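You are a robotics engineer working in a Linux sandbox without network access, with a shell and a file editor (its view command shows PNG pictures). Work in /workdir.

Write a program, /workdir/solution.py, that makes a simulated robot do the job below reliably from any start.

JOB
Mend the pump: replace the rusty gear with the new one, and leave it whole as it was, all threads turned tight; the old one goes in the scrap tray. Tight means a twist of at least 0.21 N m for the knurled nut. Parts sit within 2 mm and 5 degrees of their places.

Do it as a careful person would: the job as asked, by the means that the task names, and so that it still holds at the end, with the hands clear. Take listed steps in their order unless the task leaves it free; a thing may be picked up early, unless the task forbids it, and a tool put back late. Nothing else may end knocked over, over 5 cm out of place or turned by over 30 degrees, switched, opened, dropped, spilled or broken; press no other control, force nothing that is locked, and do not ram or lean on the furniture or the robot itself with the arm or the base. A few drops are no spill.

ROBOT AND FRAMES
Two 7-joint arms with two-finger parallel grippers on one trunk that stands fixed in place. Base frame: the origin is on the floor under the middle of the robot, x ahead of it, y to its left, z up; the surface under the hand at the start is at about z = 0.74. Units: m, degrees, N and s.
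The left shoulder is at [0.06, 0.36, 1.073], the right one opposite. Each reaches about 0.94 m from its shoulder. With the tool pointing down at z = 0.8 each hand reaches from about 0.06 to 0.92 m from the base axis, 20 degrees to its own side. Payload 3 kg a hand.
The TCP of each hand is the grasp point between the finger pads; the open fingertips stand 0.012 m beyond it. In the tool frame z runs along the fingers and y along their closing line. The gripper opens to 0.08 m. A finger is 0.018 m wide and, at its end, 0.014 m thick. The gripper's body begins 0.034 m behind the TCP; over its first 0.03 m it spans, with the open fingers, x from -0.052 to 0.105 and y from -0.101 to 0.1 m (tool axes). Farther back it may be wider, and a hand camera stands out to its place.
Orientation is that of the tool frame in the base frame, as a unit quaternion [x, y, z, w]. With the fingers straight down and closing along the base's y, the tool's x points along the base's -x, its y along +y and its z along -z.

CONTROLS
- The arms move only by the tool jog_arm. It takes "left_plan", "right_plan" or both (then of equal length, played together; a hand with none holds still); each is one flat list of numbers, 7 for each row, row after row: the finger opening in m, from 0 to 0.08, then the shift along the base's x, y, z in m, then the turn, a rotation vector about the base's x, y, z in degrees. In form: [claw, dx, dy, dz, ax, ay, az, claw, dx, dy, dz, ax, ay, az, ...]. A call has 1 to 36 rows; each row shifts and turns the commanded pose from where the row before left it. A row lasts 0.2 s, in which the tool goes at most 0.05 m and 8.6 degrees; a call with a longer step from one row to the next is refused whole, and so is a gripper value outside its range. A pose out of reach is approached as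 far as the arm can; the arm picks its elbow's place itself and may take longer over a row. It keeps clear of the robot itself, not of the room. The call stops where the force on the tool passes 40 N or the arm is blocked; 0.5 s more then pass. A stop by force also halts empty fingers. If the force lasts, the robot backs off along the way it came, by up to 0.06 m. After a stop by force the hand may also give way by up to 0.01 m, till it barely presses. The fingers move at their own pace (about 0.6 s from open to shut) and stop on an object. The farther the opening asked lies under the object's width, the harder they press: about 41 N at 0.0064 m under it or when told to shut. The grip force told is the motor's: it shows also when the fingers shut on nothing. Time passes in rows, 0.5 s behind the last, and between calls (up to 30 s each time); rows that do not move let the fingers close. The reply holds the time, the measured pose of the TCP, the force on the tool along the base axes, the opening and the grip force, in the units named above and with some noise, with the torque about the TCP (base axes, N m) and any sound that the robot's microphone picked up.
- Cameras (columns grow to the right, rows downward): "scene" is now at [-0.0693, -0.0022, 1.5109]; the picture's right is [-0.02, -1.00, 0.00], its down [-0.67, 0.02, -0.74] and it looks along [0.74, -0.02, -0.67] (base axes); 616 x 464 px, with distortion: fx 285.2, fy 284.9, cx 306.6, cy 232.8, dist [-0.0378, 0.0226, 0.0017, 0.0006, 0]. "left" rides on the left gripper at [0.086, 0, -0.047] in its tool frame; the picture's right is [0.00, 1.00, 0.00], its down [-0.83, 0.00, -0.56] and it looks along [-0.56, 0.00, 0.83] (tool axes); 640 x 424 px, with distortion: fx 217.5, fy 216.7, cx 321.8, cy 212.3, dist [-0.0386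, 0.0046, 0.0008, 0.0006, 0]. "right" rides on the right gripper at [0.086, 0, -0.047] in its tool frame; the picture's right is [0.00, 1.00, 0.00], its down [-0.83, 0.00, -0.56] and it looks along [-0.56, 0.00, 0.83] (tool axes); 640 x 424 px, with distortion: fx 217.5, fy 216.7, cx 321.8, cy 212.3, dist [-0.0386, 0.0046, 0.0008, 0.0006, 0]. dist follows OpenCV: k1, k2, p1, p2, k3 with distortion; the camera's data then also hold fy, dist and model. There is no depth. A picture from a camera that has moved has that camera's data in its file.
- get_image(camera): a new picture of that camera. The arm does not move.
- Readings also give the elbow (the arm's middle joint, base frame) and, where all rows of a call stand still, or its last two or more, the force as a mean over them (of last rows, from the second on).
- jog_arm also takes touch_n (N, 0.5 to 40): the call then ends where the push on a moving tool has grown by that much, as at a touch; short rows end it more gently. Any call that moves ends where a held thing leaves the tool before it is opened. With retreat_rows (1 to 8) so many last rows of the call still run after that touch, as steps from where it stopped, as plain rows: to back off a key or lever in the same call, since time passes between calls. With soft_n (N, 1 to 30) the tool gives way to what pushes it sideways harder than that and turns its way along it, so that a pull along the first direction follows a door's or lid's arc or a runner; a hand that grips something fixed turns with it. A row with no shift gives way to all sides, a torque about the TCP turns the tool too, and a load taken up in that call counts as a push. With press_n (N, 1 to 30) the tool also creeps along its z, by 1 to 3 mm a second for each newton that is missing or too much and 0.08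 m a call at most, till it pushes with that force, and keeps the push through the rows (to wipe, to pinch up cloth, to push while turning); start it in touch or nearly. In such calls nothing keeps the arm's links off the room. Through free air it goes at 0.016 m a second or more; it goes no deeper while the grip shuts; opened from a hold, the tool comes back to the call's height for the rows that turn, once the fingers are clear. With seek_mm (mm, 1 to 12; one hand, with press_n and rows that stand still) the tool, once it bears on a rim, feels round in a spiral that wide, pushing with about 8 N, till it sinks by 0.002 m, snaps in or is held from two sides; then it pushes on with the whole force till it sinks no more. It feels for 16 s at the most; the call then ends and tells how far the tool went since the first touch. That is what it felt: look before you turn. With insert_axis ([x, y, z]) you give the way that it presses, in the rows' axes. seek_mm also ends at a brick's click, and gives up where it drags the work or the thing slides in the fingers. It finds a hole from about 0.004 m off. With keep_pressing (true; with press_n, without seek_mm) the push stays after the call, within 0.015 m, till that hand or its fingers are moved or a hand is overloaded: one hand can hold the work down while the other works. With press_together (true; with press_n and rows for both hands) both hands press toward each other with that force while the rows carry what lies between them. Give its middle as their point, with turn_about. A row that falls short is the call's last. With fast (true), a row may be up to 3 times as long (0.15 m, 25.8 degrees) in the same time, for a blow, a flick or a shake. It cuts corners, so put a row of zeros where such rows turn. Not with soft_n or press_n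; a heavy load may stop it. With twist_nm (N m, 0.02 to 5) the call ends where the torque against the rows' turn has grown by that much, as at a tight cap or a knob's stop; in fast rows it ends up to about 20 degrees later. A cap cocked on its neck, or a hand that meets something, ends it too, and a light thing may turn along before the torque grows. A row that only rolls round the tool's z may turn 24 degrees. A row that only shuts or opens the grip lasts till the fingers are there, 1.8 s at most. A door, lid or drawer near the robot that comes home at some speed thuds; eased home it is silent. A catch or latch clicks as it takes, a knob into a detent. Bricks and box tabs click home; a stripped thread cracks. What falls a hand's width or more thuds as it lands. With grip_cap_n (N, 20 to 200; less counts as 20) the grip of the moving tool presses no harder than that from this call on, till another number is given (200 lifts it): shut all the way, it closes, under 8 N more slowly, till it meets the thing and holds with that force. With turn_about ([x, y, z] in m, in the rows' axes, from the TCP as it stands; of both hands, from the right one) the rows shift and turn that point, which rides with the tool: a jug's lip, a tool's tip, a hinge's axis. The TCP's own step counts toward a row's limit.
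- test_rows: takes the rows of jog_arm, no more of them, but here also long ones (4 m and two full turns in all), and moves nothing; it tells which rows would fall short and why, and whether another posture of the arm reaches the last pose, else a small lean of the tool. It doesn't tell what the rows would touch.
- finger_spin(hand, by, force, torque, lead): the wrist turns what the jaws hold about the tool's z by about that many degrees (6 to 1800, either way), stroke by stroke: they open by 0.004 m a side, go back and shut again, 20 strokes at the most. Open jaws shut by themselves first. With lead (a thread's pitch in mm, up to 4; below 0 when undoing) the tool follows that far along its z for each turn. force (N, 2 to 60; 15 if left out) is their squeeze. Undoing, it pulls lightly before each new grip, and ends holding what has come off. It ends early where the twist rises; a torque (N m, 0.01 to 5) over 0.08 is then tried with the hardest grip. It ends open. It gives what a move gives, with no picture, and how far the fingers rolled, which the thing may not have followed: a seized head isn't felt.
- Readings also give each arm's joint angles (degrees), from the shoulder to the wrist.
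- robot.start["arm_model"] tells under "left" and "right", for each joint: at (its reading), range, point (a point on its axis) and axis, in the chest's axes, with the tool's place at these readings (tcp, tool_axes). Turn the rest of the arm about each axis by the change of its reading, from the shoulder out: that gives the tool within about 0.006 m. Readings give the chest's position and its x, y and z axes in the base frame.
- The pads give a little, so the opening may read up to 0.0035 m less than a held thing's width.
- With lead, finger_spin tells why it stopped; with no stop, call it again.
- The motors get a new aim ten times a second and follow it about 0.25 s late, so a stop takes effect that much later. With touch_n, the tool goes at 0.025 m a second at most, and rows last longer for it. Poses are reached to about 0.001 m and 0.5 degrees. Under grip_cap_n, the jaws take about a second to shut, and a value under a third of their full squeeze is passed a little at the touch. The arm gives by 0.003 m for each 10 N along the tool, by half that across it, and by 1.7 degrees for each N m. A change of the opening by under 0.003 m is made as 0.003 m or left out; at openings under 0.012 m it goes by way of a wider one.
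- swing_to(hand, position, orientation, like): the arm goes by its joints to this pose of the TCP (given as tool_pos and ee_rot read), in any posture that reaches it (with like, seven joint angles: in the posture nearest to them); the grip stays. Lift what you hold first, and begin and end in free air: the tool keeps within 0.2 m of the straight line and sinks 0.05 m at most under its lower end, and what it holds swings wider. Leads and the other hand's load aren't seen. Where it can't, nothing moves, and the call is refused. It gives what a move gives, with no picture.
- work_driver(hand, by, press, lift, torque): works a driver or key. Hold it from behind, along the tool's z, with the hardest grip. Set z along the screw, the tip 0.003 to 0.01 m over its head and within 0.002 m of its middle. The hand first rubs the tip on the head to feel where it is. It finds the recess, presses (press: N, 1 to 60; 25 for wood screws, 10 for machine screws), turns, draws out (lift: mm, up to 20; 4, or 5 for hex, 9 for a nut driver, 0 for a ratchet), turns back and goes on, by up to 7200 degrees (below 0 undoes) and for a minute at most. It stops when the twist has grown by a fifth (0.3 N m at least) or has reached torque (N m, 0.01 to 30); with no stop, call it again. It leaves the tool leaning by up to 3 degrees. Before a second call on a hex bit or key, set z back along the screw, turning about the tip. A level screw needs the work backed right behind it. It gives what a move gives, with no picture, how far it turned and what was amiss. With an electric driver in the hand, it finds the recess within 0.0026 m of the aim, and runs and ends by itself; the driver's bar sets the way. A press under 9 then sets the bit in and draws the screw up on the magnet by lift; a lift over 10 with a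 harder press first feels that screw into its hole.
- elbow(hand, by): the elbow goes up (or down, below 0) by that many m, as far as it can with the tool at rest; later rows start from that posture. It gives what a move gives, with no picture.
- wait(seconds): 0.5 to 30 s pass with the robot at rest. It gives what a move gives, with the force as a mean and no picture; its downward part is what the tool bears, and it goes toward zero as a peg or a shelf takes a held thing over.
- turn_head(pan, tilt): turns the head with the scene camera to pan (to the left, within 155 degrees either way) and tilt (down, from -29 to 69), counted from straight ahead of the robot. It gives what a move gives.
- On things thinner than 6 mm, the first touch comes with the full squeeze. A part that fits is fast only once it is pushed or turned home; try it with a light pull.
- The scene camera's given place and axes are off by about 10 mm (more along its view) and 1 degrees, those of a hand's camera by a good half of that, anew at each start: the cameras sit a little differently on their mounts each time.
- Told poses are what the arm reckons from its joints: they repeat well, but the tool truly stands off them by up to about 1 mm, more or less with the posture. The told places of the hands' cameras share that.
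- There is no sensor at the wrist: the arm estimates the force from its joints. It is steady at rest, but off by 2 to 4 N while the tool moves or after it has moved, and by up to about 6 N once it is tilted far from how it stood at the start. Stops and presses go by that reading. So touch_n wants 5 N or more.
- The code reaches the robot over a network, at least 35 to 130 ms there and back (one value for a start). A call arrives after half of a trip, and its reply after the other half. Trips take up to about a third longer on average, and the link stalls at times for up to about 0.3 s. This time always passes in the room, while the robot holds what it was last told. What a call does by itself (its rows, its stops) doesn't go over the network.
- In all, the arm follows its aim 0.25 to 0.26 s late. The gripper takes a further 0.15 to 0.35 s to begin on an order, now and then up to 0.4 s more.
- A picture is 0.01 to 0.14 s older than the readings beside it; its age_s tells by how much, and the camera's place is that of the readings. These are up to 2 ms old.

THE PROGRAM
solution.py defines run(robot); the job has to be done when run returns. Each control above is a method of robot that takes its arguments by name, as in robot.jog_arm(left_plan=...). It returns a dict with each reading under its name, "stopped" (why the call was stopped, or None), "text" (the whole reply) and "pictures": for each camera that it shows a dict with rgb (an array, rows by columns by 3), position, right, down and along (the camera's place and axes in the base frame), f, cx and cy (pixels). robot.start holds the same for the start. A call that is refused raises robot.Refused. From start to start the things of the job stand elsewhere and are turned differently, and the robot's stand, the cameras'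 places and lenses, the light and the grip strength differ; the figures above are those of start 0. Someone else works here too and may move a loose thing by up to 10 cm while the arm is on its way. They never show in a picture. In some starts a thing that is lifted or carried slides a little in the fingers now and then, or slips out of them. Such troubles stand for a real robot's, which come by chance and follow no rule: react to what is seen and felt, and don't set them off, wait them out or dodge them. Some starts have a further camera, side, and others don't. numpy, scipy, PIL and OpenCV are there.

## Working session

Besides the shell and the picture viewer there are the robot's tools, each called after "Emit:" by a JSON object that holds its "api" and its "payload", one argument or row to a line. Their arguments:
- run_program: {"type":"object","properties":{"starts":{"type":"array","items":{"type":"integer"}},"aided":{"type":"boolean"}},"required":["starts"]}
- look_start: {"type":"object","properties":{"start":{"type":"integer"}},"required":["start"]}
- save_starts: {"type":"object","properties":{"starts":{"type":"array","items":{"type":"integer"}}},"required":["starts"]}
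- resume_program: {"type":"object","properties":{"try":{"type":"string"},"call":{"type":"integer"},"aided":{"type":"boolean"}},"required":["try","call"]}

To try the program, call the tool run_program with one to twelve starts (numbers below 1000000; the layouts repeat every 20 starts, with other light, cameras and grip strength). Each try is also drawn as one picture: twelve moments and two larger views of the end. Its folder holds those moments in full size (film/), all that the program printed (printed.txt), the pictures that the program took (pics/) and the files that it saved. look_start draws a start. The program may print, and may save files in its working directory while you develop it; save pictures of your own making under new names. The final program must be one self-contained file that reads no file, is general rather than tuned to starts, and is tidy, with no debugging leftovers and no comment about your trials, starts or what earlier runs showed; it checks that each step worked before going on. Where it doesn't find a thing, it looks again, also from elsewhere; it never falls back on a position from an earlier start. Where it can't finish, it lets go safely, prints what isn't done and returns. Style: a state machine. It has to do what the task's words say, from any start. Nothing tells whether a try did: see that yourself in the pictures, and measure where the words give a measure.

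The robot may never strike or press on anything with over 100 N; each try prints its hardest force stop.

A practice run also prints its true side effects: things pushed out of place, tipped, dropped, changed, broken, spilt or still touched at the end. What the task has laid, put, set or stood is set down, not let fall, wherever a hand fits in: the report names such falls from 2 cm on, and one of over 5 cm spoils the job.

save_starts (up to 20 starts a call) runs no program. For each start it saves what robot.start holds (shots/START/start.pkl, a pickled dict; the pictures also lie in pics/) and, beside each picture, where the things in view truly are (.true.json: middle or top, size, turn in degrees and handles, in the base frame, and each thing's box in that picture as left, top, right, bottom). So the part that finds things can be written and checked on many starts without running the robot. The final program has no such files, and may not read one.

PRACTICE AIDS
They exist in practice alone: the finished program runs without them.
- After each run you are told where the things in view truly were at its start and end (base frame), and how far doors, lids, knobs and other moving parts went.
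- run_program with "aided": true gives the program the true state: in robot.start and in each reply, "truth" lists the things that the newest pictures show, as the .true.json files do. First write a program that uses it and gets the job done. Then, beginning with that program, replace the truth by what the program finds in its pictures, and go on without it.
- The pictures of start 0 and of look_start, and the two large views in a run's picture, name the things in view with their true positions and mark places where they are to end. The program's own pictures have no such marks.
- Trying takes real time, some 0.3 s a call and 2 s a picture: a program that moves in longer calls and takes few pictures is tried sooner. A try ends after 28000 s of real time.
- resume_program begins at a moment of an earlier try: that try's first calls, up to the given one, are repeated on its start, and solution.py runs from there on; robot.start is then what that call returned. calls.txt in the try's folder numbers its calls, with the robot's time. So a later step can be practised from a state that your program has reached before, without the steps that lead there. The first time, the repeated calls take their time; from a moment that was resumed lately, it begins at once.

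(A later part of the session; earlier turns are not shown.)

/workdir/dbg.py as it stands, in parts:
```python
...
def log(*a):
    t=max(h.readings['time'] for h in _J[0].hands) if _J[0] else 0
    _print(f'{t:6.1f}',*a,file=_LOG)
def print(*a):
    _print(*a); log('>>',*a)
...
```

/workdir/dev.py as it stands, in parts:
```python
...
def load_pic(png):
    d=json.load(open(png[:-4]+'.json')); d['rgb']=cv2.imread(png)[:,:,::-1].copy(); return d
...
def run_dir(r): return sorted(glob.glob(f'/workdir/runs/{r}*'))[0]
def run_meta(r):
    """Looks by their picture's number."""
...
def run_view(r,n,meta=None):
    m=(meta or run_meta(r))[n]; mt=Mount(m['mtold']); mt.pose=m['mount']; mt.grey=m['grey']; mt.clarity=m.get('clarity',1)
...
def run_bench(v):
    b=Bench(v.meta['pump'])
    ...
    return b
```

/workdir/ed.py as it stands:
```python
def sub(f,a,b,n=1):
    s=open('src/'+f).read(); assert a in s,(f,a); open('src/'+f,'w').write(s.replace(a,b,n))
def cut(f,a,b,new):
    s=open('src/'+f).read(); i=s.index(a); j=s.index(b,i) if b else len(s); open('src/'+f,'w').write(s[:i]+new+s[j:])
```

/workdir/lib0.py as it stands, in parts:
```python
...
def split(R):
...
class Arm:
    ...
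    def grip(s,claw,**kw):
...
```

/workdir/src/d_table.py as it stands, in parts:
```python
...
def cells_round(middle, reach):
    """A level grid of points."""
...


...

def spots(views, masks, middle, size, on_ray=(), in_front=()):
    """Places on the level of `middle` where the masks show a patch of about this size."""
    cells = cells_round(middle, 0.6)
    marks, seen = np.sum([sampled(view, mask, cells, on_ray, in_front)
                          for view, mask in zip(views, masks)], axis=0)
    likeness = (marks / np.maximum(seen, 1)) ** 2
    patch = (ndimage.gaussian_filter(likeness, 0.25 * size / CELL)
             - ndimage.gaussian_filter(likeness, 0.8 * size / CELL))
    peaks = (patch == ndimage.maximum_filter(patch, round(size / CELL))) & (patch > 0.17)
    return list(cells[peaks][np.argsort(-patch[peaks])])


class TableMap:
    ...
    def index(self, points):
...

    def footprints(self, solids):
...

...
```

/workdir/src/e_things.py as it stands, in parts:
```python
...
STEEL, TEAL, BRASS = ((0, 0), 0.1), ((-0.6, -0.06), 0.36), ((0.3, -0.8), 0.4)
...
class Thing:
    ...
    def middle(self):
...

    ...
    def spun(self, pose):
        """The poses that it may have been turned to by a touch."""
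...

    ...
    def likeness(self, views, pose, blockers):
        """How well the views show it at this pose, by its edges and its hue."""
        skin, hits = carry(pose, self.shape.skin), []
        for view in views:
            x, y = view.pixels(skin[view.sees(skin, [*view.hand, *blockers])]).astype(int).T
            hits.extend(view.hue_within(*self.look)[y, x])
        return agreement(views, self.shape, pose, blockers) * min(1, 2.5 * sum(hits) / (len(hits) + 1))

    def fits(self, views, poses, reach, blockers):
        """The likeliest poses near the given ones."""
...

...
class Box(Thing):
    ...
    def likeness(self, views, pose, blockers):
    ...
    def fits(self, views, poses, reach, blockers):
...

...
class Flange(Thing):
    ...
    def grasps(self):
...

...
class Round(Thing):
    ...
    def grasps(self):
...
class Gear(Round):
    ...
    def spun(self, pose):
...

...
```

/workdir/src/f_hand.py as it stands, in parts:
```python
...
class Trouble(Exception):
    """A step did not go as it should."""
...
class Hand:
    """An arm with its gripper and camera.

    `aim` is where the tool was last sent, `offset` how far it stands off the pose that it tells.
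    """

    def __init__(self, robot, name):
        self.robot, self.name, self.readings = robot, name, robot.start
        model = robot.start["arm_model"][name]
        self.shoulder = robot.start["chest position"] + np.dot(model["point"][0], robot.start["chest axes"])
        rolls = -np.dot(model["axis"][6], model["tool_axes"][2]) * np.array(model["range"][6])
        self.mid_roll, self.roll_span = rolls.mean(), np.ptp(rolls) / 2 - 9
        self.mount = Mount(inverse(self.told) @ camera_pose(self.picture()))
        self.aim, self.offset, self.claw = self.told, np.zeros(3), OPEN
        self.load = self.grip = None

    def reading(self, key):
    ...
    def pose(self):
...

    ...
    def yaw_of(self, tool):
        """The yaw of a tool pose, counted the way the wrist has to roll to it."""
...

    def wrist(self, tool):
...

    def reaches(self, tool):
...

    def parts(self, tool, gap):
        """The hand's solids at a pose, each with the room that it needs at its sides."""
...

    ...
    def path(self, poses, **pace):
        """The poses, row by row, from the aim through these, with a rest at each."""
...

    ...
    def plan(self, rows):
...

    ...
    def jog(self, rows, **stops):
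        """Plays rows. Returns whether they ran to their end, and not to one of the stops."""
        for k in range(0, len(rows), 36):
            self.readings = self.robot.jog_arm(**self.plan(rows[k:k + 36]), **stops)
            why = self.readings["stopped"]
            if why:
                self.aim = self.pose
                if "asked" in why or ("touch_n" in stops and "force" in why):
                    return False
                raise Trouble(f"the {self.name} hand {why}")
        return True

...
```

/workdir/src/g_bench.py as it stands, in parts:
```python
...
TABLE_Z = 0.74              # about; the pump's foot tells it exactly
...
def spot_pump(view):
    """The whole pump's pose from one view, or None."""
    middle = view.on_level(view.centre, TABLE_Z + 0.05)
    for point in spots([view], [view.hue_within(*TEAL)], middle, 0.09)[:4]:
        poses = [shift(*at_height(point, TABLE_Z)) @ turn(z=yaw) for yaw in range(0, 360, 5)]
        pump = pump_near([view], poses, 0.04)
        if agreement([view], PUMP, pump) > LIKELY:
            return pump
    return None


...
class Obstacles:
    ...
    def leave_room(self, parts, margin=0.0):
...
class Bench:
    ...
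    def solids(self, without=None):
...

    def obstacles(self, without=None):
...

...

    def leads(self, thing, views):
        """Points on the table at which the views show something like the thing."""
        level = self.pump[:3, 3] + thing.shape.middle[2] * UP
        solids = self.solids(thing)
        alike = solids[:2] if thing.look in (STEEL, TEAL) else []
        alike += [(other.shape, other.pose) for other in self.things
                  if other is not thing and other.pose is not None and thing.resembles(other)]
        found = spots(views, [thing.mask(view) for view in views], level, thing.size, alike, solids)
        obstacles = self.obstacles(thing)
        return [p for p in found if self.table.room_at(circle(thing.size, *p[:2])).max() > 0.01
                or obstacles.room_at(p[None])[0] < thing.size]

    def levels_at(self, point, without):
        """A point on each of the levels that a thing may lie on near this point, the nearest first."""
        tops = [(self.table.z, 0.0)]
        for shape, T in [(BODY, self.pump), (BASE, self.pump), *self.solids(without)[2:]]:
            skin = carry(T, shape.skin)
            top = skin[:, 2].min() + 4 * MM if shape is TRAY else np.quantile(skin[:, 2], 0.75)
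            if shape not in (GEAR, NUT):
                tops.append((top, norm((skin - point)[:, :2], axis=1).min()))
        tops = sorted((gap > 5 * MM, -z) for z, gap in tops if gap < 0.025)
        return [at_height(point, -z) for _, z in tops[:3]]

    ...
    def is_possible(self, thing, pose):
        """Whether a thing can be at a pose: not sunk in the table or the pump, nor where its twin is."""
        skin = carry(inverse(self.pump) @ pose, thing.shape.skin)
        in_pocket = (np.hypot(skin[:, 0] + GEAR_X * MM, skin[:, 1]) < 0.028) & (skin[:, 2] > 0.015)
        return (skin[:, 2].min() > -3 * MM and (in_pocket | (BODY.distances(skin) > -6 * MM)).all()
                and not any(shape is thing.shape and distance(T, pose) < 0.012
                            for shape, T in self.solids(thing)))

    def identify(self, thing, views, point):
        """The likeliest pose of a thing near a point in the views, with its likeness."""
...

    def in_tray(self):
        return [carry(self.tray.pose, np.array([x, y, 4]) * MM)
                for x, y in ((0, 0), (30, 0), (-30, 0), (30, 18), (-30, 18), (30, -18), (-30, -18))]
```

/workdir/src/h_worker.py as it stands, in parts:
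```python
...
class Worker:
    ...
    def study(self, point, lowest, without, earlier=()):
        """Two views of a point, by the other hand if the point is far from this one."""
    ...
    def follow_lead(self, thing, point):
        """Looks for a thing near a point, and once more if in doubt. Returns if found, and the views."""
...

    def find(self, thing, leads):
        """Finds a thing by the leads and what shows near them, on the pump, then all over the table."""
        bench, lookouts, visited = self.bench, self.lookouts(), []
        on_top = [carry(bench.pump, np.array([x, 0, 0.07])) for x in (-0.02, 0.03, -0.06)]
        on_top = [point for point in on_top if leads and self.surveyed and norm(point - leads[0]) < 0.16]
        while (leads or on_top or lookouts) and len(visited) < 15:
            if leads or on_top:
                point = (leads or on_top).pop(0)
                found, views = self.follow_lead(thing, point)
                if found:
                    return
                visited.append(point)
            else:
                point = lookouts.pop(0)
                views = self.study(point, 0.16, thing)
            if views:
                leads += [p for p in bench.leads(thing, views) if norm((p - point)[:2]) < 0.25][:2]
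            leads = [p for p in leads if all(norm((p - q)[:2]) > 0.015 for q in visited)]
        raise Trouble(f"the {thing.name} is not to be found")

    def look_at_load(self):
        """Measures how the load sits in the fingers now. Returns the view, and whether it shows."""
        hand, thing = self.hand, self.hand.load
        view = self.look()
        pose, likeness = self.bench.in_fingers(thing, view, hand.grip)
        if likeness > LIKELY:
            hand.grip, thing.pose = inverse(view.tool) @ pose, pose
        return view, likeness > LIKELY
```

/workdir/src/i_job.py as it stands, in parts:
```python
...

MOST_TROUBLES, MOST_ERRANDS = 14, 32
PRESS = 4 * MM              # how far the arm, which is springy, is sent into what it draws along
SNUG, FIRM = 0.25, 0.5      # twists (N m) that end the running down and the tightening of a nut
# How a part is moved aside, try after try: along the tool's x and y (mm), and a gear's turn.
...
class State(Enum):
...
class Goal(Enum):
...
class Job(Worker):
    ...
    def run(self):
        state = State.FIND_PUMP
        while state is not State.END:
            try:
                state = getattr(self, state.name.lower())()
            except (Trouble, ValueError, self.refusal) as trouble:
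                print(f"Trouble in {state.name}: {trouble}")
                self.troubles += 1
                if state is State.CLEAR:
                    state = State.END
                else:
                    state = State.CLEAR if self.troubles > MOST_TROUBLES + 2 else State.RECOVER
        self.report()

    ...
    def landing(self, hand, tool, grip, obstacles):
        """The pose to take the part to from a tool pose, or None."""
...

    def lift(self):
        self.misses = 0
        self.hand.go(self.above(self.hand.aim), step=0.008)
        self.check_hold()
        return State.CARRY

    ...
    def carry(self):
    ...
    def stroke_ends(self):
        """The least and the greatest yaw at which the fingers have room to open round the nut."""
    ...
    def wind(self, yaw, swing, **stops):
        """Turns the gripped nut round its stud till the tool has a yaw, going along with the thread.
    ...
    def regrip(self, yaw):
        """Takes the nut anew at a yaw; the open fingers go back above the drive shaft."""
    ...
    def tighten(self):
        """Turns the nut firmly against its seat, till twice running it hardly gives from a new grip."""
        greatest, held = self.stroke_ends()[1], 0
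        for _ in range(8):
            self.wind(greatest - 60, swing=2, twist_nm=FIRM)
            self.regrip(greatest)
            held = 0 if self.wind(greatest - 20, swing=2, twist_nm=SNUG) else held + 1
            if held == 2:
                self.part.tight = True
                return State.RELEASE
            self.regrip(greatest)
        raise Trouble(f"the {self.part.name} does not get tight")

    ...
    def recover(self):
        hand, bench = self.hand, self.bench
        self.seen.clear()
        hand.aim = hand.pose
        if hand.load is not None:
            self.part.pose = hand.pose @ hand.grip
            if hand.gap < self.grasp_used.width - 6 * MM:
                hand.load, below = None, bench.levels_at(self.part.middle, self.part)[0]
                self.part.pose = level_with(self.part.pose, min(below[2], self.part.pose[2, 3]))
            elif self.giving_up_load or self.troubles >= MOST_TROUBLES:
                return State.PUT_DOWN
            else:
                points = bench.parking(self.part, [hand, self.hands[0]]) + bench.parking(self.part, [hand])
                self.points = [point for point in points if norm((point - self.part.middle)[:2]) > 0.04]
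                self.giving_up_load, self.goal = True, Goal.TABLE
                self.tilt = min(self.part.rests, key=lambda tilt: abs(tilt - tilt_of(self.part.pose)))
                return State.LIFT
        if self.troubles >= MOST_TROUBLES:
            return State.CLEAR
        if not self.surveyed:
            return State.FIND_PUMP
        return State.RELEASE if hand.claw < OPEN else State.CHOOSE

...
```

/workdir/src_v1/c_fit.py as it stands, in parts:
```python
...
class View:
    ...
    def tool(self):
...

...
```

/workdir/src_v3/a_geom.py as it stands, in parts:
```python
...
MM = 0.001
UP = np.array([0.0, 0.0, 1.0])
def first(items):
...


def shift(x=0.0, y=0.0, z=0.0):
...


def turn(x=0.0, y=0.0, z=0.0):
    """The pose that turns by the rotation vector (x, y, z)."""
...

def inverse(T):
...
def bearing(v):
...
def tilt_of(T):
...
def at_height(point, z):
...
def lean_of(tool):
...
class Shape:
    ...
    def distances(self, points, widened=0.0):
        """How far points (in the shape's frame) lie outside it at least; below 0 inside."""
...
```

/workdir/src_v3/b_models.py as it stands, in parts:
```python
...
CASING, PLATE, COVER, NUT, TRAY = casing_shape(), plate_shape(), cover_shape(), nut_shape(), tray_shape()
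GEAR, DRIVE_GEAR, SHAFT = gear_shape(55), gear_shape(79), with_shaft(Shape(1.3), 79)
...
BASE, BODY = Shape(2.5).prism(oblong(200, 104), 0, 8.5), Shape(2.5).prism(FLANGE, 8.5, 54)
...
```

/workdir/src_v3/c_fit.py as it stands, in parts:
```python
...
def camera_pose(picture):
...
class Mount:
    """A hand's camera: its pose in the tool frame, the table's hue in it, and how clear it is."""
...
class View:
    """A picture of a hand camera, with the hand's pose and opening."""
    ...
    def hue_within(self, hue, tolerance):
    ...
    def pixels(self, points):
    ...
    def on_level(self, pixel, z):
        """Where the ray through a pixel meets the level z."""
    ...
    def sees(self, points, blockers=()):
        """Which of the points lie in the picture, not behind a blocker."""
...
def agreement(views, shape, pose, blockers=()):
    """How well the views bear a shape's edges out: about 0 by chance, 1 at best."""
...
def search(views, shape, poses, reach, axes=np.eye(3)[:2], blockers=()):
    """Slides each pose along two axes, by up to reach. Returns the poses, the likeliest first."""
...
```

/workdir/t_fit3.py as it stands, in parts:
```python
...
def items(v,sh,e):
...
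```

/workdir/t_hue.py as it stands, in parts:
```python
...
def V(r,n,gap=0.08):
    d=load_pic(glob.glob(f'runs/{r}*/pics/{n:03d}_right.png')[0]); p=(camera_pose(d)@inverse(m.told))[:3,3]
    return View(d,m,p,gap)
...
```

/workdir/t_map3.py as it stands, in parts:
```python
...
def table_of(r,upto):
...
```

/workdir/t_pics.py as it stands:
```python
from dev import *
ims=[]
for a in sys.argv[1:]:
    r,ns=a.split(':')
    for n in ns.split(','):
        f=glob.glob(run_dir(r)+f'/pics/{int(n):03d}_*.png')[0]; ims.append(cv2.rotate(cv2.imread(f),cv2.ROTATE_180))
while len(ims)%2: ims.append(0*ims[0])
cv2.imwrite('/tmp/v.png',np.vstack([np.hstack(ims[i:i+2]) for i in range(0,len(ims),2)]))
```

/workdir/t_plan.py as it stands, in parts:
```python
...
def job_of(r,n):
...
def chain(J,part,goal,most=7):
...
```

```bash
cd /workdir; cat > t_tight.py <<'E'
import re,glob,sys
for f in sorted(sum((glob.glob(f'/workdir/runs/{p}*/log.txt') for p in sys.argv[1:]),[])):
    out=[];on=False;prev=0
    for l in open(f):
        if '==' in l:
            if on: out.append('|')
            on='TIGHTEN' in l
        m=re.search(r' jog .*? yaw (-?[\d.]+)',l)
        if m:
            y=float(m.group(1))
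            if on and 'twist_nm' in l:
                out.append(('F' if '0.5}' in l else 'S')+(f'{prev-y:.1f}' if 'STOP' in l else '-'))
            prev=y
    print(f.split('/')[-2][:3]+'_'+f.split('/')[-2][9:],*out)
E
python3 t_tight.py 028 030 031 032 034
```

```text
028_13
028_19 F- S- F- S9.0 F2.9 S0.7 | F- S15.0 F2.1 S0.5 |
028_21 F6.2 S1.3 F1.1 S0.7 | F6.0 S7.3 F6.0 S0.5 |
028_23 F1.0 S6.0 F0.6 S0.5 | F3.6 S0.4 F8.7 S0.3 |
028_24 F34.6 S0.7 F2.7 S0.9 | F17.3 S3.3 F- S1.2 |
028_25 F23.5 S0.5 F1.3 S0.2 | F33.8 S0.8 F- S0.9 |
028_27 F- S19.5 F7.5 S0.4 | F3.5 S0.8 F1.3 S0.7 |
028_28 F0.9 S0.4 F0.8 S0.5 | F10.5 S0.7 F1.3 S0.7 |
028_30 F- S- F- S- F- S- F- S- F- S- F- S- F- S1.1 F13.6 S0.8 | F17.0 S0.6 F0.6 S0.3 |
028_31 F14.8 S1.5 F3.6 S0.8 | F6.9 S0.9 F1.7 S1.7 |
030_13 F13.4 S15.6 F0.5 S0.2 | F26.7 S0.3 F0.6 S0.3 |
030_25 F24.6 S1.5 F27.9 S0.4 | F8.2 S0.5 F16.3 S0.2 |
030_32
030_33 F20.8 S0.9 F- S0.5 | F1.0 S1.7 F0.7 S0.7 |
030_34 F- S- F23.5 S0.2 F2.5 S2.5 | F34.3 S0.2 F1.1 S0.5 |
030_36 F- S- F- S15.8 F- S- F37.2 S0.3 F7.8 S0.4 | F19.1 S3.3 F1.4 S0.4 |
030_37 F- S0.3 F1.1 S0.6 | F12.8 S1.4 F9.0 S10.6 |
030_38 F- S- F- S- F- S- F- S12.1 F1.6 S0.6 | F- S- F- S- F- S10.7 F3.8 S0.5 |
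031_32 F- S- F- S0.4 F1.4 S1.7 | F7.2 S0.6 F2.6 S1.1 |
031_36
031_40 F12.7 S1.1 F18.6 S0.3 | F- S- F- S- F20.6 S0.5 F1.3 S0.5 |
031_41 F2.4 S0.4 F6.9 S0.5 | F5.9 S0.2 F1.5 S3.2 |
031_42 F- S- F- S- F- S- F58.3 S0.8 F1.6 S0.5 | F1.4 S4.4 F6.0 S0.7 |
031_46 F16.4 S0.5 F1.2 S0.2 |
031_49 F10.1 S0.8 F2.1 S8.4 | F8.0 S0.9 F0.8 S0.6 |
031_55
032_100 F- S- F- S- F- S- F54.5 S0.5 F2.5 S4.7 | F- S0.3 F15.3 S4.2 |
032_101 F6.9 S0.3 F0.9 S0.4 | F8.2 S0.4 F- S3.0 |
032_102 F9.4 S0.2 F9.3 S0.2 | F15.4 S1.2 F2.0 S1.5 |
032_103 F21.3 S1.1 F2.0 S4.6 | F15.2 S0.5 F8.3 S0.2 |
032_104 F17.8 S1.4 F0.8 S2.6 | F3.1 S0.4 F1.6 S0.4 |
032_105 F- S- F33.8 S2.5 F2.1 S0.5 | F4.1 S0.3 F1.8 S0.2 |
032_106 F5.1 S0.2 F1.1 S3.0 | F5.7 S0.4 F- S0.5 |
032_107 F35.1 S0.4 F0.7 S1.5 | F23.8 S1.2 F0.6 S0.4 |
032_108 F- S- F- S- F- S- F24.4 S0.3 F1.2 S4.3 | F30.9 S2.4 F1.5 S0.7 |
032_109 F11.2 S0.3 F0.8 S0.7 | F9.3 S0.3 F1.2 S0.3 |
034_113 F- S- F- S0.3 F4.2 S0.3 | F13.0 S0.3 F19.1 S1.7 |
034_114 F12.2 S0.3 F0.5 S0.4 | F2.5 S2.1 F- S0.9 |
034_119 F16.9 S0.3 F0.9 S0.2 | F- S- F- S- F- S12.5 F- S- F11.9 S13.9 F1.0 S0.4 |
```

```bash
cd /workdir; grep 'wound' runs/034_start119/log.txt | tail -14 | cut -c1-110; grep 'wound' runs/030_start36/log.txt | awk '$1>800' | head -22 | tail -14 | cut -c1-110
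```

```text
1153.0   wound True est z 833.8 grip 41.4  | truth-est [-0.6  0.5  0.5] tilt 0 yaw 49.0
1167.6   wound False est z 833.5 grip 41.9  | truth-est [-0.6  0.5 -0.3] tilt 0 yaw -15.0
1180.9   wound True est z 833.3 grip 42.4  | truth-est [-0.6  0.5 -0.1] tilt 0 yaw -75.0
1191.3   wound True est z 833.3 grip 41.5  | truth-est [-0.6  0.5 -0. ] tilt 0 yaw -94.0
1203.8   wound True est z 833.0 grip 41.7  | truth-est [-0.6  0.5  0.2] tilt 0 yaw -154.0
1214.0   wound True est z 833.0 grip 42.4  | truth-est [-0.6  0.5  0.3] tilt 0 yaw -174.0
1228.0   wound True est z 832.8 grip 42.0  | truth-est [-0.6  0.5  0.5] tilt 0 yaw 126.0
1236.3   wound False est z 832.7 grip 42.2  | truth-est [-0.6  0.5  0.5] tilt 0 yaw 113.0
1253.8   wound True est z 832.5 grip 41.9  | truth-est [-0.6  0.5 -0.3] tilt 0 yaw 53.0
1262.9   wound True est z 832.4 grip 42.1  | truth-est [-0.6  0.5 -0.2] tilt 0 yaw 33.0
1270.8   wound False est z 832.4 grip 42.2  | truth-est [-0.6  0.5 -0.2] tilt 0 yaw 21.0
1286.1   wound False est z 832.4 grip 41.6  | truth-est [-0.6  0.5 -0.1] tilt 0 yaw 8.0
1293.1   wound False est z 832.4 grip 42.3  | truth-est [-0.6  0.5 -0.1] tilt 0 yaw 8.0
1299.0   wound False est z 832.4 grip 41.6  | truth-est [-0.6  0.5 -0.1] tilt 0 yaw 8.0
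1335.8   wound True est z 833.1 grip 42.8  | truth-est [-0.4 -0.5  0.1] tilt 0 yaw 88.0
1353.7   wound True est z 832.9 grip 42.6  | truth-est [-0.4 -0.5  0.3] tilt 0 yaw 28.0
1366.4   wound False est z 832.9 grip 43.3  | truth-est [-0.4 -0.5  0.4] tilt 0 yaw 12.0
1379.0   wound True est z 832.7 grip 42.8  | truth-est [-0.4 -0.5  0.6] tilt 0 yaw -48.0
1395.4   wound True est z 832.6 grip 43.3  | truth-est [-0.4 -0.5 -0.3] tilt 0 yaw -68.0
1407.3   wound False est z 832.5 grip 42.9  | truth-est [-0.4 -0.5 -0.2] tilt 0 yaw -104.0
1413.8   wound False est z 832.5 grip 43.3  | truth-est [-0.4 -0.5 -0.2] tilt 0 yaw -105.0
1424.0   wound False est z 832.4 grip 43.2  | truth-est [-0.4 -0.5 -0.2] tilt 0 yaw -111.0
1430.3   wound False est z 832.4 grip 43.3  | truth-est [-0.4 -0.5 -0.2] tilt 0 yaw -111.0
1498.9   wound True est z 838.9 grip 42.4  | truth-est [ 0.2 -0.5  0.3] tilt 0 yaw -55.0
1515.4   wound True est z 837.9 grip 42.9  | truth-est [ 0.2 -0.5  0.4] tilt 0 yaw -4.0
1533.3   wound True est z 836.8 grip 42.8  | truth-est [ 0.2 -0.5  0.5] tilt 0 yaw 48.0
1549.8   wound True est z 835.7 grip 43.0  | truth-est [ 0.2 -0.5  0.5] tilt 0 yaw 100.0
1564.3   wound True est z 834.7 grip 42.8  | truth-est [ 0.2 -0.5  0.6] tilt 0 yaw 152.0
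```

```bash
cd /workdir; grep -il crack runs/*/log.txt | wc -l; cat > /tmp/e.py <<'E'
from ed import *
sub('i_job.py','''        """Turns the nut firmly against its seat, till twice running it hardly gives from a new grip."""
        greatest, held = self.stroke_ends()[1], 0
        for _ in range(8):
            self.wind(greatest - 60, swing=2, twist_nm=FIRM)
            self.regrip(greatest)
            held = 0 if self.wind(greatest - 20, swing=2, twist_nm=SNUG) else held + 1
            if held == 2:
''','''        """Turns the nut firmly against its seat, till three times running it holds against a new grip.

        The twist is only estimated and drifts as the arm moves, so a stop counts only if it is prompt.
        """
        hand, greatest, held = self.hand, self.stroke_ends()[1], 0
        for _ in range(18):
            self.wind(greatest - 60, swing=2, twist_nm=FIRM)
            self.regrip(greatest)
            start = hand.yaw_of(hand.pose)
            self.wind(greatest - 20, swing=2, twist_nm=SNUG)
            held = held + 1 if start - hand.yaw_of(hand.pose) < 5 else 0
            if held == 3:
''')
E
python3 /tmp/e.py; cat > /tmp/t.py <<'E'
import sys; sys.path.insert(0,'/workdir')
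from t_map3 import *
import dev; dev.print=lambda *a:None
r='034_start119'; M=run_meta(r)
n=[k for k in M if M[k]['load']=='new gear'][0]; n=max(k for k in M if k<n)
J,M=job_of(r,n); b,M=table_of(r,n); J.bench=b
print(n,b.block.pose[:3,3]*1e3,bearing(b.block.pose[:3,0]))
b.new.pose=shift(0.782,-0.422,0.7645)@turn(z=-36)
o=b.obstacles(); h=J.hands[0]
for g in sorted(b.new.grasps(),key=lambda g:g.drawback)[:400:25]:
    T=b.new.pose@g.tool; print(round(h.yaw_of(T)),lean_of(T).round(),h.reaches(T),round(norm(h.wrist(T)-h.shoulder),3),o.leave_room(h.parts(T,g.opening)))
print(*chain(J,b.new,Goal.SEAT))
E
python3 /tmp/t.py; python3 t_map3.py 034_start119 290 2>&1 | tail -1
```

```text
0
324 [ 790.6 -392.9  739.9] 90.93083151490747
0 [ 0. -0.] True 0.639 True
0 [-0. 10.] True 0.675 True
195 [-3. 10.] False 0.673 True
15 [-5. 19.] False 0.71 True
210 [-10.  17.] False 0.701 True
30 [-15.  26.] False 0.735 True
-135 [-21.  21.] False 0.716 True
45 [-28.  28.] False 0.745 True
-120 [-35.  20.] False 0.714 True
0 [-0. 50.] False 0.833 True
210 [-25.  43.] False 0.802 True
75 [-39.  10.] True 0.68 True
-90 [-40.   0.] True 0.644 True
90 [-50.   0.] True 0.651 True
-75 [-48. -13.] True 0.611 True
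r:SEAT0(1s)
KeyError: 290
```

```bash
cd /workdir; sed -n '285,335p' runs/033_start119/calls.txt | awk '{printf "%s:%s:%s ",$1,int($2),substr($4,1,3)}'; echo; ls runs/033_start119/pics/*.png | tail -36 | sed 's/.*pics.//; s/_right.png//' | tr '\n' ' '; python3 t_pics.py 033_start119:$(ls runs/033_start119/pics/*.png | tail -33 | head -6 | sed 's/.*pics.//; s/_.*//' | paste -sd,); python3 -c "
import cv2; i=cv2.imread('/tmp/v.png'); cv2.imwrite('/tmp/v.png',cv2.resize(i,None,fx=0.8,fy=0.8,interpolation=cv2.INTER_AREA))"
```

```text
285:640:jog 286:645:jog 287:645:get 288:651:jog 289:657:jog 290:658:jog 291:658:get 292:667:jog 293:668:jog 294:668:tes 295:675:jog 296:675:get 297:677:jog 298:679:jog 299:680:jog 300:681:jog 301:683:jog 302:685:jog 303:688:jog 304:689:jog 305:690:jog 306:698:jog 307:699:jog 308:705:jog 309:705:get 310:713:jog 311:714:jog 312:719:jog 313:720:jog 314:720:get 315:755:jog 316:755:get 317:759:jog 318:759:get 319:792:jog 320:792:get 321:800:jog 322:802:jog 323:802:get 324:816:jog 325:816:get 326:820:jog 327:820:get 328:826:jog 329:826:get 330:830:jog 331:830:get 332:858:jog 333:858:get 334:862:jog 335:862:get 
324_left.png 328 332 337 351 357 359 362 364 368 370 372 374 376 379 381 383 385 387 389 391 393 395 397 400 402 404 406 408 410 412 414 416 418 420 423 
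```

View /tmp/v.png

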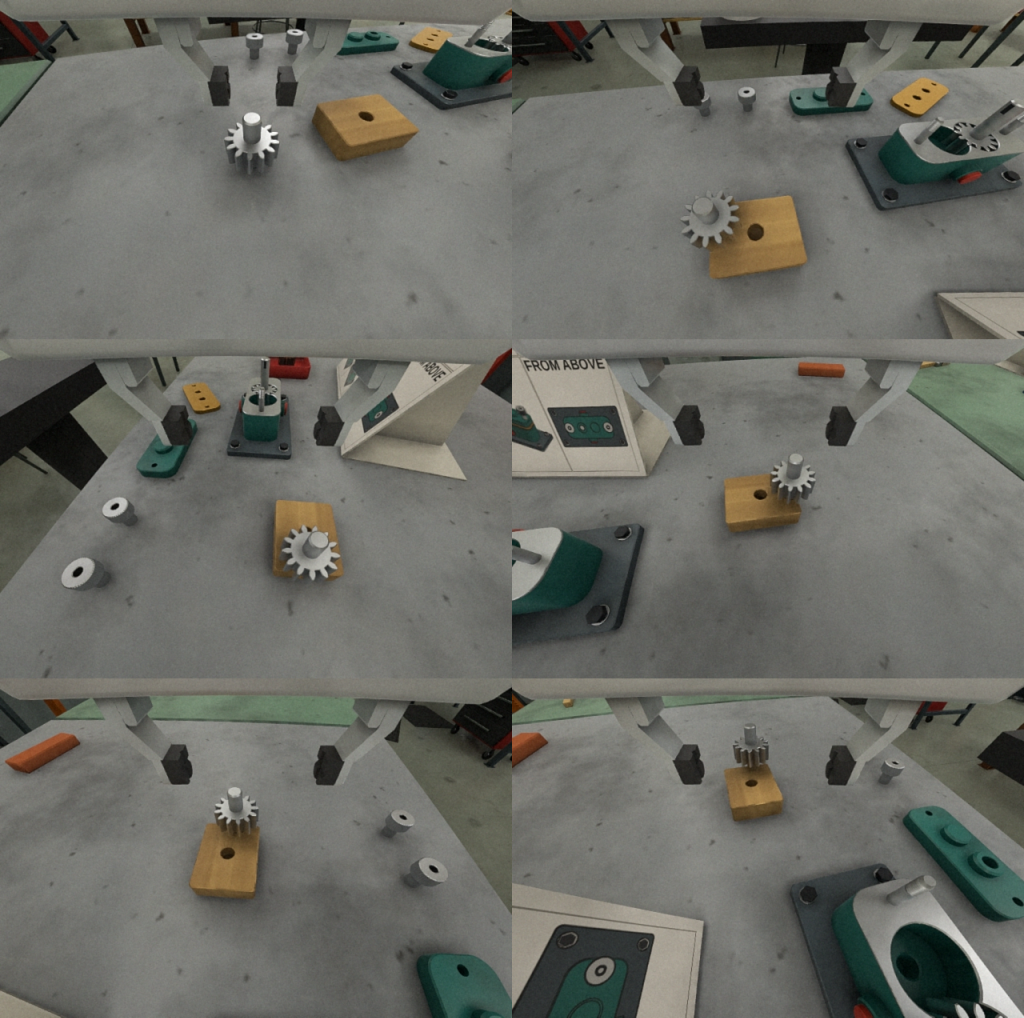

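```bash
cd /workdir; cat > /tmp/t.py <<'E'
import sys; sys.path.insert(0,'/workdir')
from t_map3 import *
r='034_start119'; M=run_meta(r)
n=[k for k in M if M[k]['load']=='new gear'][0]; n=max(k for k in M if k<n)
b,M=table_of(r,n); m=M[n]
def V(k):
    mt=Mount(m['mtold']); mt.pose=m['mount']; mt.grey=m['grey']; mt.clarity=m['clarity']
    p=load_pic(f"{run_dir('033_start119')}/pics/{k:03d}_right.png")
    v=View(p,mt,(camera_pose(p)@inverse(mt.told))[:3,3],0.08); print('   ',k,'tool',v.tool[:3,3]*1e3); return v
if __name__=='__main__':
  for ks,pt in (((351,357),(.785,-.41,.79)),((359,362),(.782,-.422,.79)),((364,368),(.73,-.17,.81)),((370,372),(.73,-.15,.81)),((420,423),(.73,-.13,.79))):
    W=[V(k) for k in ks]; b.new.pose=shift(.785,-.41,.764); t=time.time()
    print('levels',[p[2] for p in b.levels_at(np.array(pt),b.new)])
    pose,l=b.identify(b.new,W,np.array(pt)); print(ks,round(l,2),pose is not None and (carry(pose,GEAR.middle)*1e3,round(tilt_of(pose))),round(time.time()-t))
    T=shift(.782,-.422,.764); T=max(((b.new.likeness(W,p,b.solids(b.new)),p) for p in b.new.fits(W,b.new.spun(T),0.008,b.solids(b.new))),key=first); print('   at truth',round(T[0],2),T[1][:3,3]*1e3, 'leads',*[p[:2]*1e3 for p in b.leads(b.new,W)[:4]])
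E
python3 /tmp/t.py
```

```text
    351 tool [ 732.1 -374.7  871. ]
    357 tool [ 732.2 -375.5  871.9]
levels [np.float64(0.7639188702870866), np.float64(0.7399188702870866)]
(351, 357) 0.74 (array([ 781.4, -422.7,  792.1]), 0) 6
   at truth 0.74 [ 781.2 -422.8  764.7] leads [794.3 -18.5] [ 994.3 -274.5] [906.3  73.5] [ 778.3 -426.5]
    359 tool [ 763.3 -392.4  865.8]
    362 tool [ 763.  -393.3  866. ]
levels [np.float64(0.7639188702870866), np.float64(0.7399188702870866)]
(359, 362) 0.67 (array([ 782.3, -422.9,  792.4]), 1) 4
   at truth 0.69 [ 782.4 -423.1  765. ] leads [ 798.3 -446.5] [ 850.3 -238.5] [ 874.3 -106.5] [ 506.3 -678.5]
    364 tool [ 795.3 -292.7  849.3]
    368 tool [ 794.7 -292.5  848.8]
levels [np.float64(0.7939187831045629), np.float64(0.7399188702870866), np.float64(0.7484188625468169)]
(364, 368) 0.27 (array([ 725.2, -172.4,  802.9]), 53) 151
   at truth 0.68 [ 781.1 -423.2  765. ] leads [ 966.3 -254.5] [566.3   1.5] [ 770.3 -510.5] [906.3 -86.5]
    370 tool [ 788.  -283.5  845.7]
    372 tool [ 788.3 -283.7  876.1]
levels [np.float64(0.7399188702870866), np.float64(0.7939187831045629), np.float64(0.7484188625468169)]
(370, 372) 0.48 (array([ 730.9, -171.7,  799.1]), 135) 49
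   at truth 0.63 [ 780.8 -423.2  764.7] leads [ 750.3 -458.5] [902.3 -98.5] [814.3  -6.5] [ 890.3 -202.5]
    420 tool [ 797.3 -282.9  843.8]
    423 tool [ 797.4 -282.3  844.4]
levels [np.float64(0.7939187831045629), np.float64(0.7399188702870866), np.float64(0.7484188625468169)]
(420, 423) 0.35 (array([ 733. , -142.6,  815.3]), 90) 32
   at truth 0.58 [ 781.4 -422.8  764.9] leads [ 754.3 -466.5] [ 454.3 -390.5] [ 998.3 -262.5] [ 458.3 -302.5]
```

```bash
cd /workdir; python3 - <<'E'
import re,glob,numpy as np
for f in sorted(glob.glob('runs/0[23]*/log.txt')):
    L=open(f).read().split('\n')
    for i,l in enumerate(L):
        if 'Trouble in CARRY' in l and 'left the tool' in l:
            J=[x for x in L[:i] if ' jog ' in x][-2:]
            P=[np.array(eval(re.search(r'\((-?[\d.]+,-?[\d.]+,-?[\d.]+)\)',x).group(1))) for x in J]
            d=(P[1]-P[0])[:2]; n=np.linalg.norm(d); d/=max(n,1e-6)
            ids=[]
            for x in L[i:]:
                if ' identify ' in x and 'tray' not in x: ids.append(x)
                if '== CHOOSE' in x and ids: break
            if not ids: continue
            near=np.array([float(a) for a in re.search(r'near \[(.*?)\]',ids[0]).group(1).split()])
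            m=re.search(r'\((-?[\d.]+,-?[\d.]+,-?[\d.]+)\)',ids[-1])
            if not m: continue
            e=(np.array(eval(m.group(1)))-near)[:2]
            print(f[5:8]+'_'+f.split('/')[1][9:],re.search(r'identify (.*?) (-?\d\.\d\d)',ids[-1]).groups(),f'way {n:.0f} along {e@d:.0f} across {e[0]*d[1]-e[1]*d[0]:.0f}','ids',len(ids))
E
```

```text
020_13 ('wear plate', '0.92') way 204 along -1 across 0 ids 1
020_13 ('shaft-side nut', '0.77') way 227 along -30 across -59 ids 2
021_19 ('wear plate', '0.83') way 101 along -14 across 2 ids 1
021_19 ('far nut', '0.69') way 150 along -72 across -36 ids 2
021_2 ('far nut', '0.50') way 213 along -77 across 40 ids 3
021_2 ('far nut', '0.51') way 83 along 9 across -3 ids 1
021_6 ('far nut', '0.51') way 227 along -11 across -36 ids 2
027_13 ('new gear', '0.81') way 32 along -12 across -34 ids 4
027_6 ('shaft-side nut', '0.50') way 130 along -99 across 59 ids 2
027_6 ('shaft-side nut', '0.62') way 185 along -86 across 18 ids 2
028_21 ('cover', '0.68') way 48 along -34 across -4 ids 1
028_21 ('far nut', '0.50') way 66 along -36 across 8 ids 2
028_28 ('shaft-side nut', '0.54') way 82 along -48 across 3 ids 2
030_32 ('new gear', '0.55') way 69 along -126 across -104 ids 7
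030_34 ('shaft-side nut', '0.80') way 205 along -30 across -0 ids 2
030_34 ('far nut', '0.76') way 102 along -22 across 3 ids 1
030_36 ('far nut', '0.53') way 227 along -8 across -2 ids 2
030_36 ('wear plate', '0.98') way 159 along -73 across 2 ids 1
031_32 ('shaft-side nut', '0.52') way 76 along -27 across -26 ids 3
031_32 ('shaft-side nut', '0.72') way 11 along -17 across -8 ids 1
031_36 ('wear plate', '0.85') way 141 along -18 across -0 ids 1
031_41 ('wear plate', '0.76') way 60 along -21 across -1 ids 1
031_42 ('cover', '0.71') way 42 along -23 across 2 ids 1
031_42 ('shaft-side nut', '0.81') way 57 along -31 across 4 ids 2
031_46 ('wear plate', '0.81') way 147 along -28 across 9 ids 1
032_101 ('far nut', '0.61') way 103 along -91 across -15 ids 2
032_105 ('wear plate', '0.85') way 170 along -19 across -1 ids 1
032_107 ('shaft-side nut', '0.68') way 205 along 28 across -13 ids 2
032_108 ('rusty gear', '0.93') way 37 along -24 across -17 ids 2
034_114 ('shaft-side nut', '0.47') way 345 along -14 across -24 ids 2
```

```bash
cd /workdir; cp /tmp/t.py t_119.py; cat > /tmp/t2.py <<'E'
import sys; sys.path.insert(0,'/workdir')
from t_119 import *
def share(th,views,pose,bl):
    skin,hits,bare=carry(pose,th.shape.skin),[],[]
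    for v in views:
        x,y=v.pixels(skin[v.sees(skin,[*v.hand,*bl])]).astype(int).T; hits.extend(v.hue_within(*th.look)[y,x])
    return np.mean(hits)
W=[V(k) for k in (370,372)]; b.new.pose=shift(.785,-.41,.764)
pose,l=b.identify(b.new,W,np.array((.73,-.15,.81))); print('false',l,share(b.new,W,pose,b.solids(b.new)))
import collections; S=collections.defaultdict(list)
for r in [os.path.basename(d) for p in ('030','031','032') for d in sorted(glob.glob(f'runs/{p}*'))][::2]:
    M=run_meta(r); ks=sorted(M)
    for name,ns,p,o in IDS[r]:
        if ('nut' in name or 'new' in name) and ns[-1]!=ks[-1]:
            nxt=ks[ks.index(ns[-1])+1]; T=M[nxt]['things'][name]
            if T is None or (o is not None and np.allclose(T,o)): continue
            Vs=[run_view(r,k,M) for k in ns]; bb=run_bench(run_view(r,nxt,M)); th=[t for t in bb.things if t.name==name][0]
            S[('nut' if 'nut' in name else 'gear','pump' if th.on_pump else 'tilted' if tilt_of(T)>15 else 'table')].append(round(float(share(th,Vs,T,bb.solids(th))),2))
for k,v in S.items(): print(k,len(v),sorted(v)[:10],np.median(v))
E
python3 /tmp/t2.py | grep -v tool
```

```text
false 0.4763242823865053 0.4336569579288026
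('gear', 'tilted') 5 [1.0, 1.0, 1.0, 1.0, 1.0] 1.0
('nut', 'pump') 38 [0.72, 0.72, 0.73, 0.73, 0.75, 0.76, 0.77, 0.77, 0.77, 0.77] 0.79
('nut', 'table') 57 [0.97, 0.98, 0.99, 0.99, 0.99, 0.99, 0.99, 0.99, 0.99, 1.0] 1.0
('gear', 'table') 26 [1.0, 1.0, 1.0, 1.0, 1.0, 1.0, 1.0, 1.0, 1.0, 1.0] 1.0
('gear', 'pump') 12 [0.99, 0.99, 0.99, 0.99, 0.99, 1.0, 1.0, 1.0, 1.0, 1.0] 1.0
('nut', 'tilted') 12 [0.99, 1.0, 1.0, 1.0, 1.0, 1.0, 1.0, 1.0, 1.0, 1.0] 1.0
```

```bash
cd /workdir; cat > /tmp/t2.py <<'E'
import sys; sys.path.insert(0,'/workdir')
from dev import *
def share(th,views,pose,bl):
    skin,hits,bare=carry(pose,th.shape.skin),[],[]
    for v in views:
        x,y=v.pixels(skin[v.sees(skin,[*v.hand,*bl])]).astype(int).T; hits.extend(v.hue_within(*th.look)[y,x])
    return np.mean(hits)
import collections; S=collections.defaultdict(list)
for r in [os.path.basename(d) for p in ('030','032','034') for d in sorted(glob.glob(f'runs/{p}*'))]:
    M=run_meta(r)
    for k,m in M.items():
        if m['load'] and ('nut' in m['load'] or 'new' in m['load']):
            v=run_view(r,k,M); bb=run_bench(v); th=[t for t in bb.things if t.name==m['load']][0]
            S['nut' if 'nut' in th.name else 'gear'].append(round(float(share(th,[v],v.tool@m['grip'],bb.solids(th))),2))
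for k,v in S.items(): print(k,len(v),sorted(v)[:12],np.median(v))
E
python3 /tmp/t2.py
```

```text
nut 168 [0.74, 0.76, 0.76, 0.77, 0.77, 0.77, 0.77, 0.78, 0.78, 0.79, 0.8, 0.8] 0.985
gear 48 [0.88, 0.92, 0.94, 0.95, 0.95, 0.96, 0.96, 0.96, 0.97, 0.97, 0.97, 0.97] 0.99
```

```bash
cd /workdir; cp -r src src_v4; cat > /tmp/e.py <<'E'
from ed import *
sub('e_things.py','''        return agreement(views, self.shape, pose, blockers) * min(1, 2.5 * sum(hits) / (len(hits) + 1))
''','''        share, enough = sum(hits) / (len(hits) + 1), 0.7 if self.look is STEEL else 0.4
        return agreement(views, self.shape, pose, blockers) * min(1, share / enough)
''')
sub('d_table.py','''def spots(views, masks, middle, size, on_ray=(), in_front=()):
    """Places on the level of `middle` where the masks show a patch of about this size."""
    cells = cells_round(middle, 0.6)
''','''def spots(views, masks, cells, size, on_ray=(), in_front=()):
    """The cells at which the masks show a patch of about this size, the clearest first."""
''')
sub('g_bench.py','''    middle = view.on_level(view.centre, TABLE_Z + 0.05)
    for point in spots([view], [view.hue_within(*TEAL)], middle, 0.09)[:4]:''','''    cells = cells_round(view.on_level(view.centre, TABLE_Z + 0.05), 0.6)
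    for point in spots([view], [view.hue_within(*TEAL)], cells, 0.09)[:4]:''')
sub('g_bench.py','''    def leads(self, thing, views):
        """Points on the table at which the views show something like the thing."""
        level = self.pump[:3, 3] + thing.shape.middle[2] * UP
        solids = self.solids(thing)
''','''    def levels(self, without):
        """The solids that something may lie on, each with the height at which it would lie."""
        for shape, T in [(BODY, self.pump), (BASE, self.pump), *self.solids(without)[2:]]:
            heights = carry(T, shape.skin)[:, 2]
            if shape not in (GEAR, NUT):
                yield shape, T, heights.min() + 4 * MM if shape is TRAY else np.quantile(heights, 0.75)

    def leads(self, thing, views):
        """Points on the table, or on what stands there, at which something like the thing shows."""
        cells, solids = self.table.cells.copy(), self.solids(thing)
        for shape, T, top in sorted(self.levels(thing), key=lambda level: level[2]):
            cells[self.table.footprints([(shape, T)]), 2] = top
        cells += thing.shape.middle[2] * UP
''')
sub('g_bench.py','for view in views], level, thing.size, alike, solids)','for view in views], cells, thing.size, alike, solids)')
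sub('g_bench.py','''        tops = [(self.table.z, 0.0)]
        for shape, T in [(BODY, self.pump), (BASE, self.pump), *self.solids(without)[2:]]:
            skin = carry(T, shape.skin)
            top = skin[:, 2].min() + 4 * MM if shape is TRAY else np.quantile(skin[:, 2], 0.75)
            if shape not in (GEAR, NUT):
                tops.append((top, norm((skin - point)[:, :2], axis=1).min()))
''','''        tops = [(self.table.z, 0.0)] + [(top, norm((carry(T, shape.skin) - point)[:, :2], axis=1).min())
                                        for shape, T, top in self.levels(without)]
''')
cut('g_bench.py','    def in_tray(self):',None,'''    def in_tray(self, reserve=False):
        """Points on the tray's floor, from the middle out; those in reserve lie nearest to its walls."""
        offsets = [(0, 0), (30, 0), (30, 18)] + [(40, 0), (38, 24)] * reserve
        return [carry(self.tray.pose, np.array([x, y, 4]) * MM)
                for along, across in offsets for x in {along, -along} for y in {across, -across}]
''')
cut('h_worker.py','    def find(self, thing, leads):','    def look_at_load(self):','''    def find(self, thing, leads):
        """Finds a thing by the leads and what shows near them, all over the table, or on the pump."""
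        bench, lookouts, visited = self.bench, self.lookouts(), []
        on_top = [carry(bench.pump, np.array([x, 0, 0.07])) for x in (-0.02, 0.03, -0.06) if self.surveyed]
        while leads or lookouts or on_top:
            if lookouts and not leads:
                point = lookouts.pop(0)
                views = self.study(point, 0.16, thing)
            else:
                point = (leads or on_top).pop(0)
                found, views = self.follow_lead(thing, point)
                if found:
                    return
                visited.append(point)
            if views and len(visited) < 12:
                shown = bench.leads(thing, views)
                for reach in (0.1, 0.25):
                    fresh = [p for p in shown if norm((p - point)[:2]) < reach
                             and all(norm((p - q)[:2]) > 0.015 for q in visited + leads)]
                    leads += fresh[:1]
        raise Trouble(f"the {thing.name} is not to be found")

''')
sub('f_hand.py','''    `aim` is where the tool was last sent, `offset` how far it stands off the pose that it tells.
''','''    `aim` is where the tool was last sent, `came_from` where it set out from, and `offset` how far
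    it stands off the pose that it tells.
''')
sub('f_hand.py','''        self.load = self.grip = None
''','''        self.came_from = self.aim
        self.load = self.grip = None
''')
sub('f_hand.py','''        for k in range(0, len(rows), 36):
''','''        self.came_from = self.pose
        for k in range(0, len(rows), 36):
''')
sub('i_job.py','''                hand.load, below = None, bench.levels_at(self.part.middle, self.part)[0]
''','''                # A slip is told late, so the part has come down some way back.
                back = at_height((hand.came_from - hand.pose)[:3, 3], 0)
                self.part.pose = shift(*back * LAG / max(norm(back), LAG)) @ self.part.pose
                hand.load, below = None, bench.levels_at(self.part.middle, self.part)[0]
''')
sub('i_job.py','''SNUG, FIRM =''','''LAG = 0.022                 # how far a hand goes on before it tells that its load has slipped out
SNUG, FIRM =''')
sub('i_job.py','''    def lift(self):
        self.misses = 0
''','''    def lift(self):
        self.misses = 0
        if self.goal is Goal.TRAY:
            self.points = self.bench.in_tray(reserve=True)
''')
E
python3 /tmp/e.py; python3 t_119.py | grep -v 'tool\|levels'; python3 t_leads.py 031_start36 rusty 294,296 335,337; cat > /tmp/t2.py <<'E'
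import sys; sys.path.insert(0,'/workdir')
from t_map3 import *
import dev; dev.print=lambda *a:None
r='034_start114'; M=run_meta(r)
n=[k for k in M if M[k]['load']=='rusty gear'][0]; n=max(k for k in M if k<n)
J,M=job_of(r,n); b,M=table_of(r,n); J.bench=b; J.part,J.goal=b.rusty,Goal.TRAY; J.plan(); g=inverse(J.grasp_used.tool); o=b.obstacles(b.rusty)
rng=np.random.default_rng(0)
for res in (False,True):
    J.points=b.in_tray(res); ok=0
    for _ in range(30):
        gg=shift(rng.normal()*.002,0,rng.uniform(0,.004))@turn(y=rng.normal()*1.5)@g
        ok+=J.landing(J.hand,b.rusty.pose@J.grasp_used.tool,gg,o) is not None
    print(res,len(J.points),ok,'of 30')
E
python3 /tmp/t2.py
```

```text
(351, 357) 0.74 (array([ 781.4, -422.7,  792.1]), 0) 5
   at truth 0.74 [ 781.2 -422.8  764.7] leads [ 778.3 -426.5] [794.3 -18.5] [ 994.3 -274.5] [906.3  73.5]
(359, 362) 0.67 (array([ 782.3, -422.9,  792.4]), 1) 4
   at truth 0.69 [ 782.4 -423.1  765. ] leads [ 790.3 -434.5] [ 850.3 -238.5] [ 874.3 -106.5] [ 506.3 -678.5]
(364, 368) 0.16 (array([ 725.2, -172.4,  802.9]), 53) 125
   at truth 0.55 [ 781.1 -423.2  765. ] leads [ 966.3 -254.5] [ 770.3 -510.5] [562.3   9.5] [906.3 -86.5]
(370, 372) 0.36 (array([ 740.1, -148.6,  816.8]), 41) 41
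   at truth 0.53 [ 780.8 -423.2  764.7] leads [ 750.3 -462.5] [902.3 -98.5] [814.3  -6.5] [ 890.3 -202.5]
(420, 423) 0.35 (array([ 733. , -142.6,  815.3]), 90) 29
   at truth 0.47 [ 781.4 -422.8  764.9] leads [ 754.3 -466.5] [ 454.3 -390.5] [ 998.3 -262.5] [ 458.3 -302.5]
294,296 [810. 485.] [ 634. -119.] [746. 481.] [694. 477.] [886.  93.] [730. 277.] 0.3
335,337 [1074. -583.] [ 630. -115.] [562. 481.] [482. 485.] [1014. -507.] [574. 545.] 0.3
False 7 26 of 30
True 13 30 of 30
```

```bash
cd /workdir; cat > /tmp/e.py <<'E'
from ed import *
sub('g_bench.py','''        offsets = [(0, 0), (30, 0), (30, 18)] + [(40, 0), (38, 24)] * reserve
''','''        offsets = [(0, 0), (30, 0), (30, 18)] + ([(40, 0), (38, 24)] if reserve else [])
''')
sub('g_bench.py','''        """Whether a thing can be at a pose: not sunk in the table or the pump, nor where its twin is."""
''','''        """Whether a thing can be at a pose: not sunk in the table or the pump, nor where its twin is."""
        if isinstance(thing, Round):
            if thing.shape.distances(carry(inverse(pose) @ self.drive, SHAFT.skin)).min() < -3 * MM:
                return False
''')
sub('i_job.py','''                self.troubles += 1
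''','''                self.troubles += 4 if state is State.LOCATE else 1
''')
sub('i_job.py','''MOST_TROUBLES, MOST_ERRANDS = 14, 32
''','''MOST_TROUBLES, MOST_ERRANDS = 18, 32     # a search in vain counts as four troubles
''')
E
python3 /tmp/e.py; python3 t_119.py | grep -v 'tool\|levels\|truth'; python3 t_id.py 031_start36 rusty 294,296@630,-120,810; sed -n '/def run(self)/,/self.report()/p' src/i_job.py
```

```text
(351, 357) 0.74 (array([ 781.4, -422.7,  792.1]), 0) 4
(359, 362) 0.67 (array([ 782.3, -422.9,  792.4]), 1) 4
(364, 368) 0.16 (array([ 725.2, -172.4,  802.9]), 53) 133
(370, 372) 0.29 (array([ 730.9, -171.7,  799.1]), 135) 49
(420, 423) 0.32 (array([ 728.3, -110.9,  820.8]), 159) 34
[294, 296] [ 630. -120.  810.] 0.8 (array([ 632.8, -122. ,  800.8]), 89.6) 12.2 s
    def run(self):
        state = State.FIND_PUMP
        while state is not State.END:
            try:
                state = getattr(self, state.name.lower())()
            except (Trouble, ValueError, self.refusal) as trouble:
                print(f"Trouble in {state.name}: {trouble}")
                self.troubles += 4 if state is State.LOCATE else 1
                if state is State.CLEAR:
                    state = State.END
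                else:
                    state = State.CLEAR if self.troubles > MOST_TROUBLES + 2 else State.RECOVER
        self.report()
```

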